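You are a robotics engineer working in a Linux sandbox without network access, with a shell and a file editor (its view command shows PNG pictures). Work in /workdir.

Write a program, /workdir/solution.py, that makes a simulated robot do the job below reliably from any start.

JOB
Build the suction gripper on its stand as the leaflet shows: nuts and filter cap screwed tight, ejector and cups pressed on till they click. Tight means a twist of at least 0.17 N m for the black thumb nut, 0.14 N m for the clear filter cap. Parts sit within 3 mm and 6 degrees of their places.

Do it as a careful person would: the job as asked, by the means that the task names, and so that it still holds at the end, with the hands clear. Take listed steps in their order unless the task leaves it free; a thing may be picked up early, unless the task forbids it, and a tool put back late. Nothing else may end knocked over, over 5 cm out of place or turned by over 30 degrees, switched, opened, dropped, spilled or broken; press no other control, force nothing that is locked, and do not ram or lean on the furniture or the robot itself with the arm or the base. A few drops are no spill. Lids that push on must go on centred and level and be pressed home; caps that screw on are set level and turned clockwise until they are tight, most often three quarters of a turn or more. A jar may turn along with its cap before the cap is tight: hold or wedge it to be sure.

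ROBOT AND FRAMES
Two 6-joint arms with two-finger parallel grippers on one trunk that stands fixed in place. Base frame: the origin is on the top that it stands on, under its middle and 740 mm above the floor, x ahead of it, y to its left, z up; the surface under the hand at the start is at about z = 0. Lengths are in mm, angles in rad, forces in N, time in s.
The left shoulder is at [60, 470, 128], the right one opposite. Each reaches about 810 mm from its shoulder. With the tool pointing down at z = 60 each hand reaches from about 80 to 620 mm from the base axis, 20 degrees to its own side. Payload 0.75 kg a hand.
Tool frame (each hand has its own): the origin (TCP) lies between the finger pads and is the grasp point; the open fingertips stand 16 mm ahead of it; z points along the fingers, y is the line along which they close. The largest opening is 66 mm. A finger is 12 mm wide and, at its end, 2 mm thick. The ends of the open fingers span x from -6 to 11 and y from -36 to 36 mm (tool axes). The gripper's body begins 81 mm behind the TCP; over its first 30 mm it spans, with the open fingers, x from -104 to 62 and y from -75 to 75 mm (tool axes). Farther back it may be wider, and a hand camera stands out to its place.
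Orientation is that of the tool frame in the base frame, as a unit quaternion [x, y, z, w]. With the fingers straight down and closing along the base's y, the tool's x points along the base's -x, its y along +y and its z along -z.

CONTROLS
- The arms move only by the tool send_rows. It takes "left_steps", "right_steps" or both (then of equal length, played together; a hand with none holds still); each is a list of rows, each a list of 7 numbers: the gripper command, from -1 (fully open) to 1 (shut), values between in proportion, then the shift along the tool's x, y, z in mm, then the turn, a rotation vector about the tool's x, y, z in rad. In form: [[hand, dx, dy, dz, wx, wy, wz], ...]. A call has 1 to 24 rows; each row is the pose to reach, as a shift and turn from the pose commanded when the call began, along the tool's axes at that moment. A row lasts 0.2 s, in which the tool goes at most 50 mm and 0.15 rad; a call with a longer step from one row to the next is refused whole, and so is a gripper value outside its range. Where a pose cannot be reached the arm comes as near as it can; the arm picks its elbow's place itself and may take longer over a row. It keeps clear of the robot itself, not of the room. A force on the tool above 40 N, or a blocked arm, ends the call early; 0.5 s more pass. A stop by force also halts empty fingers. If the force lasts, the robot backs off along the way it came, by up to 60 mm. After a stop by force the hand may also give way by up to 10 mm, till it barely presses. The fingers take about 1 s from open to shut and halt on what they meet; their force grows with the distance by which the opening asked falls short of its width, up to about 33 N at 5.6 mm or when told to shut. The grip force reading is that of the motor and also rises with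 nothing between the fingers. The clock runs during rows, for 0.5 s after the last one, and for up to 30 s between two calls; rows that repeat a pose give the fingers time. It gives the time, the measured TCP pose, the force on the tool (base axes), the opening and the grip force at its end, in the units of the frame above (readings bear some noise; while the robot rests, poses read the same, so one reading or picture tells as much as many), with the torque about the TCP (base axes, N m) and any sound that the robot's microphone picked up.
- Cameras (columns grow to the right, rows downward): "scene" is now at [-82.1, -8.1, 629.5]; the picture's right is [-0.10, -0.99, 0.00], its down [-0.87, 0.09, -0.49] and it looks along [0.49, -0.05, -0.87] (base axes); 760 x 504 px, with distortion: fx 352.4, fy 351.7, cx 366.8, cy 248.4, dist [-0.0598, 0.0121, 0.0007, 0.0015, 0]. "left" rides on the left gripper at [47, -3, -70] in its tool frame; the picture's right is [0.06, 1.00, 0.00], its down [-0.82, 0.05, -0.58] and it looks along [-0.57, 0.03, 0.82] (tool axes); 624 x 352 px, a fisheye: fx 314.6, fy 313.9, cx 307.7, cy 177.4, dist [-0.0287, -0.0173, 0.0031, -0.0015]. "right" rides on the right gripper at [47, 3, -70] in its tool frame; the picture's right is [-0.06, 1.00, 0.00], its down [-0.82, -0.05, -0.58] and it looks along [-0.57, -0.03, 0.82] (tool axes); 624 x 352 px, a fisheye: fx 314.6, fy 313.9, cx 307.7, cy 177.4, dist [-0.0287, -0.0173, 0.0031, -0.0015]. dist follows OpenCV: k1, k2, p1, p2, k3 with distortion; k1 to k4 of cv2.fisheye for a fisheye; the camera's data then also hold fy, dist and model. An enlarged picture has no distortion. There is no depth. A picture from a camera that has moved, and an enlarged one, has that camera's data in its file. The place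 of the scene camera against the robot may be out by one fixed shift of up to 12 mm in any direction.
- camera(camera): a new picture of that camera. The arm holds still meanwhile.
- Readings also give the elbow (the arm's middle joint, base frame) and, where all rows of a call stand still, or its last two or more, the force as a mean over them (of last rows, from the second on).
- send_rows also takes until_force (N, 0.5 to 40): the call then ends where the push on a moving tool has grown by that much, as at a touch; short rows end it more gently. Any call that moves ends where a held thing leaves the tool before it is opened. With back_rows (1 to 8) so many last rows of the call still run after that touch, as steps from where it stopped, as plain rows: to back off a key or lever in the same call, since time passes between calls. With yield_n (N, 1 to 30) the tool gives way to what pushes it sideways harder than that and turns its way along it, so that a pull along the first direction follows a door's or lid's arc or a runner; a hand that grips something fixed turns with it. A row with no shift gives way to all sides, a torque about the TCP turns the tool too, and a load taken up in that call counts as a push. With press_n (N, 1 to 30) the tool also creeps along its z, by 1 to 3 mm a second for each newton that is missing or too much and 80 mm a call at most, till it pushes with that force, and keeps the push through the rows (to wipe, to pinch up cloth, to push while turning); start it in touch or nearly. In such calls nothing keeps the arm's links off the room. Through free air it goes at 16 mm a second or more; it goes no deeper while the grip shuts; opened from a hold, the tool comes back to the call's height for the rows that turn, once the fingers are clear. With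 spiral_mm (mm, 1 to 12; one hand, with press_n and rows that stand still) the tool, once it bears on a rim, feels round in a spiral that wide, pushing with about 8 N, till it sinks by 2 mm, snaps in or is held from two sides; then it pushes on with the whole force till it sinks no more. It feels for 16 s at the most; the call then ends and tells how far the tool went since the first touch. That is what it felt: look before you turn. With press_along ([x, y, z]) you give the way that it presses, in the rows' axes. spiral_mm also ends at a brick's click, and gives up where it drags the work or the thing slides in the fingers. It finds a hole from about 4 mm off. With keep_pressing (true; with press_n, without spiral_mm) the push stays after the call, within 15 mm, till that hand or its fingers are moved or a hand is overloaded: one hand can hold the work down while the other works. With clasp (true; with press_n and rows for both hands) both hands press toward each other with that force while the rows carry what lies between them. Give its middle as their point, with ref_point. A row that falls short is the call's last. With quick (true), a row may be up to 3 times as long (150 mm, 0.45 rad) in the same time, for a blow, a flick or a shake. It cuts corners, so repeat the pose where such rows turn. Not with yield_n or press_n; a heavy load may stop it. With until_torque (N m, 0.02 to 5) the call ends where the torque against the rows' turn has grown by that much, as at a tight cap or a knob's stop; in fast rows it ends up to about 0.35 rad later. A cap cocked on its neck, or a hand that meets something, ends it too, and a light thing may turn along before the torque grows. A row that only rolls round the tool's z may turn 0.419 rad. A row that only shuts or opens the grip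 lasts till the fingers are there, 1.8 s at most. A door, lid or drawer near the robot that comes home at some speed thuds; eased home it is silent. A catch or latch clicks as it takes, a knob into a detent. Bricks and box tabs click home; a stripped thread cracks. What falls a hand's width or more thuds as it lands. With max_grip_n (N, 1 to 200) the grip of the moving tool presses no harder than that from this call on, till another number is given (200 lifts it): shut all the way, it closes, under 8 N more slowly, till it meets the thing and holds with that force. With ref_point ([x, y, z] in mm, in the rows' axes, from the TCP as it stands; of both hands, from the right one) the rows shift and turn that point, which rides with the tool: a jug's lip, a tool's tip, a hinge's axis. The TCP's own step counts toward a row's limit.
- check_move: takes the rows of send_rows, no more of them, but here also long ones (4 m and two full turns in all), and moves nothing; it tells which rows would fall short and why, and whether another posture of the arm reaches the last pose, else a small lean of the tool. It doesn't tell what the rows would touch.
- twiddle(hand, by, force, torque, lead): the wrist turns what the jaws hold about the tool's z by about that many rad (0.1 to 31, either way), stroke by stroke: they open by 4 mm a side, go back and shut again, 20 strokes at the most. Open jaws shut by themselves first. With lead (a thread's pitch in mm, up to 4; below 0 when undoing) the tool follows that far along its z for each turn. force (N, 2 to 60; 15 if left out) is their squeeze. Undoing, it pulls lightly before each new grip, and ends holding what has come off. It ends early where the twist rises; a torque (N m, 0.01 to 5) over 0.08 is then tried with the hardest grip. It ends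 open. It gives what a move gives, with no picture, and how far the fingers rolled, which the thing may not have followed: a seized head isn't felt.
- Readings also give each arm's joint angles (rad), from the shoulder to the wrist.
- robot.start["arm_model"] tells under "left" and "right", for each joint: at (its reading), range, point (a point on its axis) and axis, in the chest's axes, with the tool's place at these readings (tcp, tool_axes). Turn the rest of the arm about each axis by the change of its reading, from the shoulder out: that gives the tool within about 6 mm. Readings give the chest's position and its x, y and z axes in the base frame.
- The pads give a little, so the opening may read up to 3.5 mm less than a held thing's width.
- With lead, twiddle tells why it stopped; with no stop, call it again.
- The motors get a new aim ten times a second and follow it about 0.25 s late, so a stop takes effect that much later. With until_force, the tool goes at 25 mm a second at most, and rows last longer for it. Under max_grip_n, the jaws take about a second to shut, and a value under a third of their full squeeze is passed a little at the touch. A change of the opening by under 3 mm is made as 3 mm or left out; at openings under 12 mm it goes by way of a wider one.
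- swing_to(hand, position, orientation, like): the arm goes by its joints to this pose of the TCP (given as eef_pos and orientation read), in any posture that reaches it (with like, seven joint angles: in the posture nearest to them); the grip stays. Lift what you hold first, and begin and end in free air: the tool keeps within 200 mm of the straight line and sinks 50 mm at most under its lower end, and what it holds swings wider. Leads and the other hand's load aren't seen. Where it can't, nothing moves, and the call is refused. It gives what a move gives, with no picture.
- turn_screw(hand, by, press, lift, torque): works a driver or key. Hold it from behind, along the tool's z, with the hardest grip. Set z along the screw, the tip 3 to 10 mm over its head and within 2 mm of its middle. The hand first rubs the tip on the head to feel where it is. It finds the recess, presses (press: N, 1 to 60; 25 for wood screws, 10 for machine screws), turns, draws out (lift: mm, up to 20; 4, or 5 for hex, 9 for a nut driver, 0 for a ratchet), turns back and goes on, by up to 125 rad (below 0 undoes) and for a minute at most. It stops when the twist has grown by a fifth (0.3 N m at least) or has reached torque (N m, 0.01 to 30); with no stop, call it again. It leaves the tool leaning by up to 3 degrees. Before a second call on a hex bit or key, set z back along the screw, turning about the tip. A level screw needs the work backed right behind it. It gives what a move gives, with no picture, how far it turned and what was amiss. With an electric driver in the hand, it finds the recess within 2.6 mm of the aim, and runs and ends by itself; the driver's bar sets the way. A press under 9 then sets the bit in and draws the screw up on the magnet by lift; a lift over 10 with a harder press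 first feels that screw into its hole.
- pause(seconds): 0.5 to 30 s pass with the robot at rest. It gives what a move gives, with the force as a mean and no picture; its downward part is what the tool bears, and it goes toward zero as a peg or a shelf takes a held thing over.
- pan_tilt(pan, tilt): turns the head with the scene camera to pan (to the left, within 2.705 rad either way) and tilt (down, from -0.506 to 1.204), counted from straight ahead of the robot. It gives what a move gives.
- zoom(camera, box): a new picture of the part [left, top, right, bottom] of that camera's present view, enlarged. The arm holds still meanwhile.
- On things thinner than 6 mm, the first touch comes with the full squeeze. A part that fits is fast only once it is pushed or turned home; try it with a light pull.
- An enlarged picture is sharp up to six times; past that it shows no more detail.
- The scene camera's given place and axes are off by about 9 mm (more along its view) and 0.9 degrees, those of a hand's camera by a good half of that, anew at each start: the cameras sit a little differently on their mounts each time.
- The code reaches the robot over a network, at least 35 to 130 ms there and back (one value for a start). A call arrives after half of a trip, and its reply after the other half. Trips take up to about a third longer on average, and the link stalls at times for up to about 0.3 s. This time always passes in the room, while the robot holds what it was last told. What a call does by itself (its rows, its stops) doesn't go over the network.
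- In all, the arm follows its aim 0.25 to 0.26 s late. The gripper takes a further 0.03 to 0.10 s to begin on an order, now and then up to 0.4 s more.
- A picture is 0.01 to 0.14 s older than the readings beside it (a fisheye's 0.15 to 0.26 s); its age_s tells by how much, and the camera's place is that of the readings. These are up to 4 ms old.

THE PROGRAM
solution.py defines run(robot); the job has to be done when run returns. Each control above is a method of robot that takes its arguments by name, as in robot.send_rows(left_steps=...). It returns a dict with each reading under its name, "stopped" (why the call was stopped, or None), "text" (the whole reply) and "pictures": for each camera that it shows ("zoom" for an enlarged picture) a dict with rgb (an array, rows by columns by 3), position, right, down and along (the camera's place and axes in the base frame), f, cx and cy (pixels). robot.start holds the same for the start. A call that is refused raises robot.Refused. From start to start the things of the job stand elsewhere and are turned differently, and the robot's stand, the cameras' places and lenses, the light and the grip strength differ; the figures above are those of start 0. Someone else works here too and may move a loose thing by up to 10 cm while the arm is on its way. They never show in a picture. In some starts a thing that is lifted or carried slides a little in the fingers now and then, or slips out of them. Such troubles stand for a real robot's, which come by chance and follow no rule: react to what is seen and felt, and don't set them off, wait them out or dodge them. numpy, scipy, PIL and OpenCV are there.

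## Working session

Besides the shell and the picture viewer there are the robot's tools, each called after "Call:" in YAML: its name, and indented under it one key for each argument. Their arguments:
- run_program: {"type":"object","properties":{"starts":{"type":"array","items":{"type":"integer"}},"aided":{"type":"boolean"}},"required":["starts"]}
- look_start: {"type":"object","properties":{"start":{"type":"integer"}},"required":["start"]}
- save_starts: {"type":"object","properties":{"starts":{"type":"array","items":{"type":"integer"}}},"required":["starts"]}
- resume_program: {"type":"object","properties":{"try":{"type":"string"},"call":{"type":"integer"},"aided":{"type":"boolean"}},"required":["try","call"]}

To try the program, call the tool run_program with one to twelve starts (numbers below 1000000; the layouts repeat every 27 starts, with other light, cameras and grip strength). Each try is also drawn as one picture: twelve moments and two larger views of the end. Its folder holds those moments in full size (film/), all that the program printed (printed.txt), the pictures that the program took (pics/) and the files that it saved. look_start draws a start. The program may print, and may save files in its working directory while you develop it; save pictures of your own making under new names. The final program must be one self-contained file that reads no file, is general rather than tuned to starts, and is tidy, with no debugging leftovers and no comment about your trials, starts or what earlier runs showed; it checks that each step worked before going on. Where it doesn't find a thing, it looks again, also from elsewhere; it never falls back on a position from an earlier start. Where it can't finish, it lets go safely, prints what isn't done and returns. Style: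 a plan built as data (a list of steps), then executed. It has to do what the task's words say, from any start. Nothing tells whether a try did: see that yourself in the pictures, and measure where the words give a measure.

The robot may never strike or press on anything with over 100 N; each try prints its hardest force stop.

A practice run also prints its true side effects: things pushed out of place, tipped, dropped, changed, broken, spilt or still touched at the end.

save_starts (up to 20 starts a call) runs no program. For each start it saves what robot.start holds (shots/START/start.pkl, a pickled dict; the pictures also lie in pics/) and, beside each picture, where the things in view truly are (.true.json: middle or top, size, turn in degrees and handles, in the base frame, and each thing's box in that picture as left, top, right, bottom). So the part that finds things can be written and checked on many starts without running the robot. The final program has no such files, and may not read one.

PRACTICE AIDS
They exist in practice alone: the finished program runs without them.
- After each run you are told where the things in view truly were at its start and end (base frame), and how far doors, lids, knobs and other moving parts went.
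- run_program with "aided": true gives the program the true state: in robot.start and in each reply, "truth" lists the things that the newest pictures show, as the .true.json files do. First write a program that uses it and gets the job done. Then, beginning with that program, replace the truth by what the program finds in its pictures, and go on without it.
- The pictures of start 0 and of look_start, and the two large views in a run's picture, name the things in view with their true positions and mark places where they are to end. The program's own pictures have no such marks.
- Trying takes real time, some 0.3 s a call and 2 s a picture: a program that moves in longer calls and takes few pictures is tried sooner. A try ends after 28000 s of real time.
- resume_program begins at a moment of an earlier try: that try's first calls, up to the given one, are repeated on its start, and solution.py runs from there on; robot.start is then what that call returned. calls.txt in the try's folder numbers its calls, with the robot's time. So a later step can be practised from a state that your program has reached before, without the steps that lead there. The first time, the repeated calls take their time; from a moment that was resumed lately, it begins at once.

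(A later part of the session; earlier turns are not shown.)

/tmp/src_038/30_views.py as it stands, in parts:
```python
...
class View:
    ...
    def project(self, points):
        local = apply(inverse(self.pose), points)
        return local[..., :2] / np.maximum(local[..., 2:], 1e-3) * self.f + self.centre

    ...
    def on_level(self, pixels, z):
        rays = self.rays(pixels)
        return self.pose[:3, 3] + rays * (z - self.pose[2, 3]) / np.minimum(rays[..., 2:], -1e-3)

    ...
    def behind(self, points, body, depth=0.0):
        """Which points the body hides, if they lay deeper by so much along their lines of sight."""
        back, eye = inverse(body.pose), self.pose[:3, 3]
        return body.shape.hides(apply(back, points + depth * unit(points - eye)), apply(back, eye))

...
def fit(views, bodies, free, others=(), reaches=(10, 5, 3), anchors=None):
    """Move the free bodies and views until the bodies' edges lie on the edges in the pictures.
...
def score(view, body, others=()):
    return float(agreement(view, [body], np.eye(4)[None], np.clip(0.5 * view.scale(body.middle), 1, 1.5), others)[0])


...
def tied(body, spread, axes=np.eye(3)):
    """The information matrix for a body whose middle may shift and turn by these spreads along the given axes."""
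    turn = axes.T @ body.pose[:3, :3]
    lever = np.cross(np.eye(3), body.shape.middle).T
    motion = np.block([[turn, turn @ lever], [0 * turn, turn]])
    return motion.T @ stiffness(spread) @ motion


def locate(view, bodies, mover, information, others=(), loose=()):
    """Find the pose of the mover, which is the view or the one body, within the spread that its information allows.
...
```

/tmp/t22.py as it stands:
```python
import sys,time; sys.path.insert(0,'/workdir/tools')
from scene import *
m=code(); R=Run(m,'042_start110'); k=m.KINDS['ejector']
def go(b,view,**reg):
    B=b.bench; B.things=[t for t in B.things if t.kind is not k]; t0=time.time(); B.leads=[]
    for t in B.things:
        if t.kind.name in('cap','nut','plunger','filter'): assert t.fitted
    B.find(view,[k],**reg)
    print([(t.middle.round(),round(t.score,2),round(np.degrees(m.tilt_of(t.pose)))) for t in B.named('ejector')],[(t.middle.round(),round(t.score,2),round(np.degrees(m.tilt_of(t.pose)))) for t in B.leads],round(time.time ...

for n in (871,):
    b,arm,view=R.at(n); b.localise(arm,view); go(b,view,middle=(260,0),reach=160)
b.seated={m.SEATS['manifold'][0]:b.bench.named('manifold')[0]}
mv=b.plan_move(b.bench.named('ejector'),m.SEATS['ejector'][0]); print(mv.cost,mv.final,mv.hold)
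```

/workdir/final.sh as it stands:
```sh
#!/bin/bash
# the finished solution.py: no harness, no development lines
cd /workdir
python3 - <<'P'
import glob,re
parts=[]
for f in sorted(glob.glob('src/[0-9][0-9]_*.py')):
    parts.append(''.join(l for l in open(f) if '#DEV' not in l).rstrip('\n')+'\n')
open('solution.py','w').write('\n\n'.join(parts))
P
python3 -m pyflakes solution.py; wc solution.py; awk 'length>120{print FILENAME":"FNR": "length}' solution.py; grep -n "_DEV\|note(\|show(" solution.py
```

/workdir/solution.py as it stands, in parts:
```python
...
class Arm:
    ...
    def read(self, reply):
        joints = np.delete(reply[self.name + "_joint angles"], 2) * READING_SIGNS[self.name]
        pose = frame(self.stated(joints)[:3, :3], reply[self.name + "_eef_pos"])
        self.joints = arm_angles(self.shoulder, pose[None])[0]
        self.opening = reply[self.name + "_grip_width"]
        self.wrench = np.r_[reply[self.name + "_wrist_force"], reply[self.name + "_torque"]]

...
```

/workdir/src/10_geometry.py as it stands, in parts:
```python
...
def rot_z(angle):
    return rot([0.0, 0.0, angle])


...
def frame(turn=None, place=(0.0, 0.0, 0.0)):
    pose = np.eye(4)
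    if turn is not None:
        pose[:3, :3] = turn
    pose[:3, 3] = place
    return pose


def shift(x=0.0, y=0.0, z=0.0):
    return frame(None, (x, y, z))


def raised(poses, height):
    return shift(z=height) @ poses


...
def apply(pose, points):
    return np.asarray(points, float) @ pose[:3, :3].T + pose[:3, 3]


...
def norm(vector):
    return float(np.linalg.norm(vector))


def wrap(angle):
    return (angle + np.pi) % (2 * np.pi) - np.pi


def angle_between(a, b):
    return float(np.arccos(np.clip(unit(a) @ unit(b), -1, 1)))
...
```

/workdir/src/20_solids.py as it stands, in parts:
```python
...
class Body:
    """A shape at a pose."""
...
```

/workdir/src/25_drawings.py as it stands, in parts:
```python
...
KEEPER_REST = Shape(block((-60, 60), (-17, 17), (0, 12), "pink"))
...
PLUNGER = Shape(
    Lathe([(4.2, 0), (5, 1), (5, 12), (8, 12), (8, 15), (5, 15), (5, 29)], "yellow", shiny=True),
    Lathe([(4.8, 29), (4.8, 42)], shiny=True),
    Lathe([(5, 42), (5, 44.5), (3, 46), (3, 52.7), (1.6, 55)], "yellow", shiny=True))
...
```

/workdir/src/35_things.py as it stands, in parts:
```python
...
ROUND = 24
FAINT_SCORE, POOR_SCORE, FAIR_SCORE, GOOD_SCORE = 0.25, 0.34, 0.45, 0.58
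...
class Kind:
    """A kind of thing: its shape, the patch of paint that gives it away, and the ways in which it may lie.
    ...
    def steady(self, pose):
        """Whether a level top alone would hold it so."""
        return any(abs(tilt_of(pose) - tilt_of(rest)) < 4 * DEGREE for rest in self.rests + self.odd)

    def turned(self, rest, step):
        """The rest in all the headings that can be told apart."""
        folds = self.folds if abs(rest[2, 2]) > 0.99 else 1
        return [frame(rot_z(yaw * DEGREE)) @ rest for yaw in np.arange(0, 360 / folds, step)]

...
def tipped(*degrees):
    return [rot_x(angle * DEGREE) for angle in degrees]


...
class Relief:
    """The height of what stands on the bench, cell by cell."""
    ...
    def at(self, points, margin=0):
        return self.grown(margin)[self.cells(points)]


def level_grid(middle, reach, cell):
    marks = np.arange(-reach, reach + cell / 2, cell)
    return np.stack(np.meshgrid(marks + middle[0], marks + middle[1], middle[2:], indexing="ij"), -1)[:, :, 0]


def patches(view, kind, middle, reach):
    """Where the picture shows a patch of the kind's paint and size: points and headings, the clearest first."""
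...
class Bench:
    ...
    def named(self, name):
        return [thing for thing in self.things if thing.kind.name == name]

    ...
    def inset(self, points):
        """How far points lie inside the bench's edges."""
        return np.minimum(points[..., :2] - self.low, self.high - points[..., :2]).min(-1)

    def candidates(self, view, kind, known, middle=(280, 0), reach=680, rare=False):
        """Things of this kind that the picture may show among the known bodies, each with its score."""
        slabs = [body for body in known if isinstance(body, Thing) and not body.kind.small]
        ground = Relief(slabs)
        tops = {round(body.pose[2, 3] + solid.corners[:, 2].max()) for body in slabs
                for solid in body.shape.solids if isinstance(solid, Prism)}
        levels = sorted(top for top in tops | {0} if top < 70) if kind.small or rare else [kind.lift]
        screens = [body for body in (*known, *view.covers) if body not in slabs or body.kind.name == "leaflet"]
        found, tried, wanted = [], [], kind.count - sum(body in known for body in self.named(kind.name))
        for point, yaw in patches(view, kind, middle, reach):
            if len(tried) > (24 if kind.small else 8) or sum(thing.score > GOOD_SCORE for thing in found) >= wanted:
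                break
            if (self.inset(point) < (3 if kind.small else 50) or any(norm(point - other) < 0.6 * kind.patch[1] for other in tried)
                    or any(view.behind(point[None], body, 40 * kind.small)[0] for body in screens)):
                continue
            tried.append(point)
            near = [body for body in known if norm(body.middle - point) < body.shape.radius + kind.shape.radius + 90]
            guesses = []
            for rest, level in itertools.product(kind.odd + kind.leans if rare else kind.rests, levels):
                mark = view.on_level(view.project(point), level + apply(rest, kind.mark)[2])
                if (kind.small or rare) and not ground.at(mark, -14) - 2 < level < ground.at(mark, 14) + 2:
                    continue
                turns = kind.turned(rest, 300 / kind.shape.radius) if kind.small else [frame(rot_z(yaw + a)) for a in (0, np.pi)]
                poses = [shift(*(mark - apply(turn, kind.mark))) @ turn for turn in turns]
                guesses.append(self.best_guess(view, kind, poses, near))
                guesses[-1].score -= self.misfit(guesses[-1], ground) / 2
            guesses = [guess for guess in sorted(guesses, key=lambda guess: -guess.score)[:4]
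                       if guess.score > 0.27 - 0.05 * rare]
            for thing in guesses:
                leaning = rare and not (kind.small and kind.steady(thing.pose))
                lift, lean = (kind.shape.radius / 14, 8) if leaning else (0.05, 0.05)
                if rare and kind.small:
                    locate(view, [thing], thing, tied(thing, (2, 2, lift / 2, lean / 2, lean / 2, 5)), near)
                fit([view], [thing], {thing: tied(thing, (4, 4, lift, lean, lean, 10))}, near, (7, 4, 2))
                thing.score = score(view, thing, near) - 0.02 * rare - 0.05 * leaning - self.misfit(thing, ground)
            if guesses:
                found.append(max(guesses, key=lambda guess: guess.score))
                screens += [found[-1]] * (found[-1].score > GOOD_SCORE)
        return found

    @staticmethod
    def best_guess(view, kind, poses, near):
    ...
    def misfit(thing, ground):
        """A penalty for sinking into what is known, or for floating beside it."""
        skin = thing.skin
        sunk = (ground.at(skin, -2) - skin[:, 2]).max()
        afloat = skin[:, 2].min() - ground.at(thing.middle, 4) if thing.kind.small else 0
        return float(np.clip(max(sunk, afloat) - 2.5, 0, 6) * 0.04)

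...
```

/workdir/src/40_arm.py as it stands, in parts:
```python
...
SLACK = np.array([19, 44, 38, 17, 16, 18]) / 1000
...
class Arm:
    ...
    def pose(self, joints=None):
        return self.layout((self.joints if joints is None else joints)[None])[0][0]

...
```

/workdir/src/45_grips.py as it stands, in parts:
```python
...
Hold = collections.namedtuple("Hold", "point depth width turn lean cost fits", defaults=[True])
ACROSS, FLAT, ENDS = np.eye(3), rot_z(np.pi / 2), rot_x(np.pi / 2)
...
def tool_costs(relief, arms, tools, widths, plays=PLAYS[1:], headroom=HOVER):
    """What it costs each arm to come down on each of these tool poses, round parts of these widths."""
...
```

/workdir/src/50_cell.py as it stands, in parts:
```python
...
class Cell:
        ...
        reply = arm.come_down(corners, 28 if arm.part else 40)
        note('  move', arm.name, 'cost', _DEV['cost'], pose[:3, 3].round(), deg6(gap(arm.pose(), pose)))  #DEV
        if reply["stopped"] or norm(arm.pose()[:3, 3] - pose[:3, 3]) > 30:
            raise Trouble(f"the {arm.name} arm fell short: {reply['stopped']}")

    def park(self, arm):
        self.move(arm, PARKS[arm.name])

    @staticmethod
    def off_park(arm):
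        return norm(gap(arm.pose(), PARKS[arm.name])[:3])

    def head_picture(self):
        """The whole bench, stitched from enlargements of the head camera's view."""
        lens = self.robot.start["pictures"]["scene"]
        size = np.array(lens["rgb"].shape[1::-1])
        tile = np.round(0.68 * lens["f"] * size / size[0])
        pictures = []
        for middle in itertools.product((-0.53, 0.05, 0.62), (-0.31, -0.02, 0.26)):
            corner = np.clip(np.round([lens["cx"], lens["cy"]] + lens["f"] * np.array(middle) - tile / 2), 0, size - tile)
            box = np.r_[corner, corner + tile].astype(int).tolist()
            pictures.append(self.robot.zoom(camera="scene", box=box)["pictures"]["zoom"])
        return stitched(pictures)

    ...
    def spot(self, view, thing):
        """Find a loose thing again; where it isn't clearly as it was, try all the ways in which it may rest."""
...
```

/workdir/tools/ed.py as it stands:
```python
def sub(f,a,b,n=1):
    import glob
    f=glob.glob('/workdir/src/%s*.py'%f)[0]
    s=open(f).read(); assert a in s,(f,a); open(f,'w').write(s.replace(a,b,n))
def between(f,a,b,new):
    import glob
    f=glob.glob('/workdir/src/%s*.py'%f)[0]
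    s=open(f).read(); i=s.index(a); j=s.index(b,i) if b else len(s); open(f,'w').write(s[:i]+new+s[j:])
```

```bash
cd /workdir; ./final.sh 2>/dev/null >/dev/null; awk 'length>120{print FNR": "$0}' solution.py; cat > tools/unused.py <<'E'
import ast,re,collections
s=open('/workdir/solution.py').read(); t=ast.parse(s)
loads=collections.Counter(n.id for n in ast.walk(t) if isinstance(n,ast.Name) and isinstance(n.ctx,ast.Load))
attrs=collections.Counter(n.attr for n in ast.walk(t) if isinstance(n,ast.Attribute) and isinstance(n.ctx,ast.Load))
for n in t.body:
    names=[n.name] if isinstance(n,(ast.FunctionDef,ast.ClassDef)) else [x.id for x in ast.walk(n) if isinstance(x,ast.Name) and isinstance(x.ctx,ast.Store)] if isinstance(n,ast.Assign) else [a.asname or a.name for a in n.names] if isinstance(n,(ast.Import,ast.ImportFrom)) else []
    for x in names:
        if not loads[x] and x!='run': print('unused global',x)
for n in ast.walk(t):
    if isinstance(n,ast.ClassDef):
        for f in n.body:
            if isinstance(f,ast.FunctionDef) and not f.name.startswith('__') and not attrs[f.name]: print('unused method',n.name,f.name)
    if isinstance(n,ast.Attribute) and isinstance(n.ctx,ast.Store) and not attrs[n.attr]: print('unused attr',n.attr,n.lineno)
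    if isinstance(n,ast.FunctionDef):
        L={x.id for x in ast.walk(n) if isinstance(x,ast.Name) and isinstance(x.ctx,ast.Load)}
        for x in ast.walk(n):
            if isinstance(x,ast.Name) and isinstance(x.ctx,ast.Store) and x.id not in L and x.id!='_': print('unused local',n.name,x.id,x.lineno)
        for a in n.args.args:
            if a.arg not in L and a.arg!='self': print('unused arg',n.name,a.arg)
# names that are never bound
import builtins
bound={x.id for x in ast.walk(t) if isinstance(x,ast.Name) and isinstance(x.ctx,ast.Store)}|{a.arg for x in ast.walk(t) if isinstance(x,ast.arguments) for a in x.args+[y for y in (x.vararg,x.kwarg) if y]+x.kwonlyargs}|{x.name for x in ast.walk(t) if isinstance(x,(ast.FunctionDef,ast.ClassDef,ast.ExceptHandler))}|{a.asname or a.name for x in ast.walk(t) if isinstance(x,(ast.Import,ast.ImportFrom)) for a in x.names}|set(dir(builtins))
print('unbound',set(loads)-bound)
E
python3 tools/unused.py; sed -i 's/python3 -m pyflakes solution.py;/python3 tools\/unused.py;/' final.sh
```

```text
542:         outs, tangents = (np.c_[flat, 0 * points[:, 0]] @ relative[:3, :3] for flat in (normals, normals[:, ::-1] * [1, -1]))
770:     Kind("plunger", PLUNGER, "yellow", (14, 14), (0, 0, 15), 4, tipped(0), tipped(96), tipped(30, 55, 78, 114, 135), ROUND),
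894:             if (self.inset(point) < (3 if kind.small else 50) or any(norm(point - other) < 0.6 * kind.patch[1] for other in tried)
904:                 turns = kind.turned(rest, 300 / kind.shape.radius) if kind.small else [frame(rot_z(yaw + a)) for a in (0, np.pi)]
1185:         self.back = np.where(np.abs(rise) > 0.003, np.sign(rise), [1, -1, -1, 1, 1, 1]) * np.maximum(np.abs(rise), SLACK)
1337:                Hold((0, 0, 11), 12, 22, ENDS, 0, 2), *[Hold((0, 0, z), 14, 14, ACROSS, 180, 3, False) for z in (4, 18)]],
1411:     return tool_costs(relief, arms, pose @ grips.reshape(-1, 4, 4), widths, **options).reshape(len(arms), len(holds), -1)
1567:             corner = np.clip(np.round([lens["cx"], lens["cy"]] + lens["f"] * np.array(middle) - tile / 2), 0, size - tile)
1598:         bench.fixtures += [Body(KEEPER_REST, raised(keeper.pose, -keeper.kind.lift)) for keeper in bench.named("keeper")]
1805:         grid = sorted(level_grid((260, 0, 0), 480, 160).reshape(-1, 3), key=lambda spot: norm(spot[:2] - self.last_place))
1948:         """Lower the held part into its seat, push it home and let go. Returns False, still holding it, if it catches."""
unused global wrap
unused arg edges eye
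unused arg edges step
unused arg hides eye
unbound set()
```

```bash
cd /workdir; grep -n "wrap(" src/*.py tools/*.py exp/*.py | head; cat > /tmp/e.py <<'E'
exec(open('/workdir/tools/ed.py').read())
sub('10','''def wrap(angle):
    return (angle + np.pi) % (2 * np.pi) - np.pi


''','')
sub('30','''        outs, tangents = (np.c_[flat, 0 * points[:, 0]] @ relative[:3, :3] for flat in (normals, normals[:, ::-1] * [1, -1]))
''','''        outs, tangents = (flat @ relative[:2, :3] for flat in (normals, normals[:, ::-1] * [1, -1]))
''')
sub('35','''    Kind("plunger", PLUNGER, "yellow", (14, 14), (0, 0, 15), 4, tipped(0), tipped(96), tipped(30, 55, 78, 114, 135), ROUND),
''','''    Kind("plunger", PLUNGER, "yellow", (14, 14), (0, 0, 15), 4, tipped(0), tipped(96),
         tipped(30, 55, 78, 114, 135), ROUND),
''')
between('35','    def candidates(','    @staticmethod\n    def best_guess','''    def candidates(self, view, kind, known, middle=(280, 0), reach=680, rare=False):
        """Things of this kind that the picture may show among the known bodies, each with its score."""
        slabs = [body for body in known if isinstance(body, Thing) and not body.kind.small]
        ground = Relief(slabs)
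        tops = {round(body.pose[2, 3] + solid.corners[:, 2].max()) for body in slabs
                for solid in body.shape.solids if isinstance(solid, Prism)}
        levels = sorted(top for top in tops | {0} if top < 70) if kind.small or rare else [kind.lift]
        screens = [body for body in (*known, *view.covers) if body not in slabs or body.kind.name == "leaflet"]
        found, tried, wanted = [], [], kind.count - sum(body in known for body in self.named(kind.name))
        for point, yaw in patches(view, kind, middle, reach):
            if len(tried) > (24 if kind.small else 8) or sum(thing.score > GOOD_SCORE for thing in found) >= wanted:
                break
            if (self.inset(point) < (3 if kind.small else 50)
                    or any(norm(point - other) < 0.6 * kind.patch[1] for other in tried)
                    or any(view.behind(point[None], body, 40 * kind.small)[0] for body in screens)):
                continue
            tried.append(point)
            near = [body for body in known if norm(body.middle - point) < body.shape.radius + kind.shape.radius + 90]
            guesses = []
            for rest, level in itertools.product(kind.odd + kind.leans if rare else kind.rests, levels):
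                mark = view.on_level(view.project(point), level + apply(rest, kind.mark)[2])
                if (kind.small or rare) and not ground.at(mark, -14) - 2 < level < ground.at(mark, 14) + 2:
                    continue
                turns = (kind.turned(rest, 300 / kind.shape.radius) if kind.small
                         else [frame(rot_z(yaw + flip)) for flip in (0, np.pi)])
                poses = [shift(*(mark - apply(turn, kind.mark))) @ turn for turn in turns]
                guesses.append(self.best_guess(view, kind, poses, near))
                guesses[-1].score -= self.misfit(guesses[-1], ground) / 2
            guesses = [self.polished(view, guess, near, ground, rare)
                       for guess in sorted(guesses, key=lambda guess: -guess.score)[:4]
                       if guess.score > 0.27 - 0.05 * rare]
            if guesses:
                found.append(max(guesses, key=lambda guess: guess.score))
                screens += [found[-1]] * (found[-1].score > GOOD_SCORE)
        return found

    def polished(self, view, thing, near, ground, rare):
        """The guess, fitted to the picture and scored anew."""
        kind = thing.kind
        leaning = rare and not (kind.small and kind.steady(thing.pose))
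        lift, lean = (kind.shape.radius / 14, 8) if leaning else (0.05, 0.05)
        if rare and kind.small:
            locate(view, [thing], thing, tied(thing, (2, 2, lift / 2, lean / 2, lean / 2, 5)), near)
        fit([view], [thing], {thing: tied(thing, (4, 4, lift, lean, lean, 10))}, near, (7, 4, 2))
        thing.score = score(view, thing, near) - 0.02 * rare - 0.05 * leaning - self.misfit(thing, ground)
        return thing

''')
sub('40','''        self.back = np.where(np.abs(rise) > 0.003, np.sign(rise), [1, -1, -1, 1, 1, 1]) * np.maximum(np.abs(rise), SLACK)
''','''        ways = np.where(np.abs(rise) > 0.003, np.sign(rise), [1, -1, -1, 1, 1, 1])
        self.back = ways * np.maximum(np.abs(rise), SLACK)
''')
sub('45','''               Hold((0, 0, 11), 12, 22, ENDS, 0, 2), *[Hold((0, 0, z), 14, 14, ACROSS, 180, 3, False) for z in (4, 18)]],
''','''               Hold((0, 0, 11), 12, 22, ENDS, 0, 2),
               *[Hold((0, 0, z), 14, 14, ACROSS, 180, 3, False) for z in (4, 18)]],
''')
sub('45','''    return tool_costs(relief, arms, pose @ grips.reshape(-1, 4, 4), widths, **options).reshape(len(arms), len(holds), -1)
''','''    costs = tool_costs(relief, arms, pose @ grips.reshape(-1, 4, 4), widths, **options)
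    return costs.reshape(len(arms), len(holds), -1)
''')
sub('50','''        tile = np.round(0.68 * lens["f"] * size / size[0])
''','''        tile, centre = np.round(0.68 * lens["f"] * size / size[0]), np.array([lens["cx"], lens["cy"]])
''')
sub('50','''np.round([lens["cx"], lens["cy"]] + lens["f"]''','''np.round(centre + lens["f"]''')
sub('50','''        bench.fixtures += [Body(KEEPER_REST, raised(keeper.pose, -keeper.kind.lift)) for keeper in bench.named("keeper")]
''','''        for keeper in bench.named("keeper"):
            bench.fixtures.append(Body(KEEPER_REST, raised(keeper.pose, -keeper.kind.lift)))
''')
sub('50','''        grid = sorted(level_grid((260, 0, 0), 480, 160).reshape(-1, 3), key=lambda spot: norm(spot[:2] - self.last_place))
''','''        grid = list(level_grid((260, 0, 0), 480, 160).reshape(-1, 3))
        grid.sort(key=lambda spot: norm(spot[:2] - self.last_place))
''')
sub('60','''"""Lower the held part into its seat, push it home and let go. Returns False, still holding it, if it catches."""''','''"""Lower the held part into its seat, push it home and let go. If it catches, hold on and return False."""''')
E
python3 /tmp/e.py; ./final.sh; python3 /tmp/t22.py; cp -r src /tmp/src_045
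```

```text
src/10_geometry.py:75:def wrap(angle):
unused arg edges eye
unused arg edges step
unused arg hides eye
unbound set()
  2115  13397 109369 solution.py
[(array([290., -42.,  74.]), 0.65, 28)] [] 13.9
1.0939672979025294 True Hold(point=(0, 0, 24), depth=8, width=40, turn=array([[1., 0., 0.],
       [0., 1., 0.],
       [0., 0., 1.]]), lean=180, cost=0, fits=True)
```

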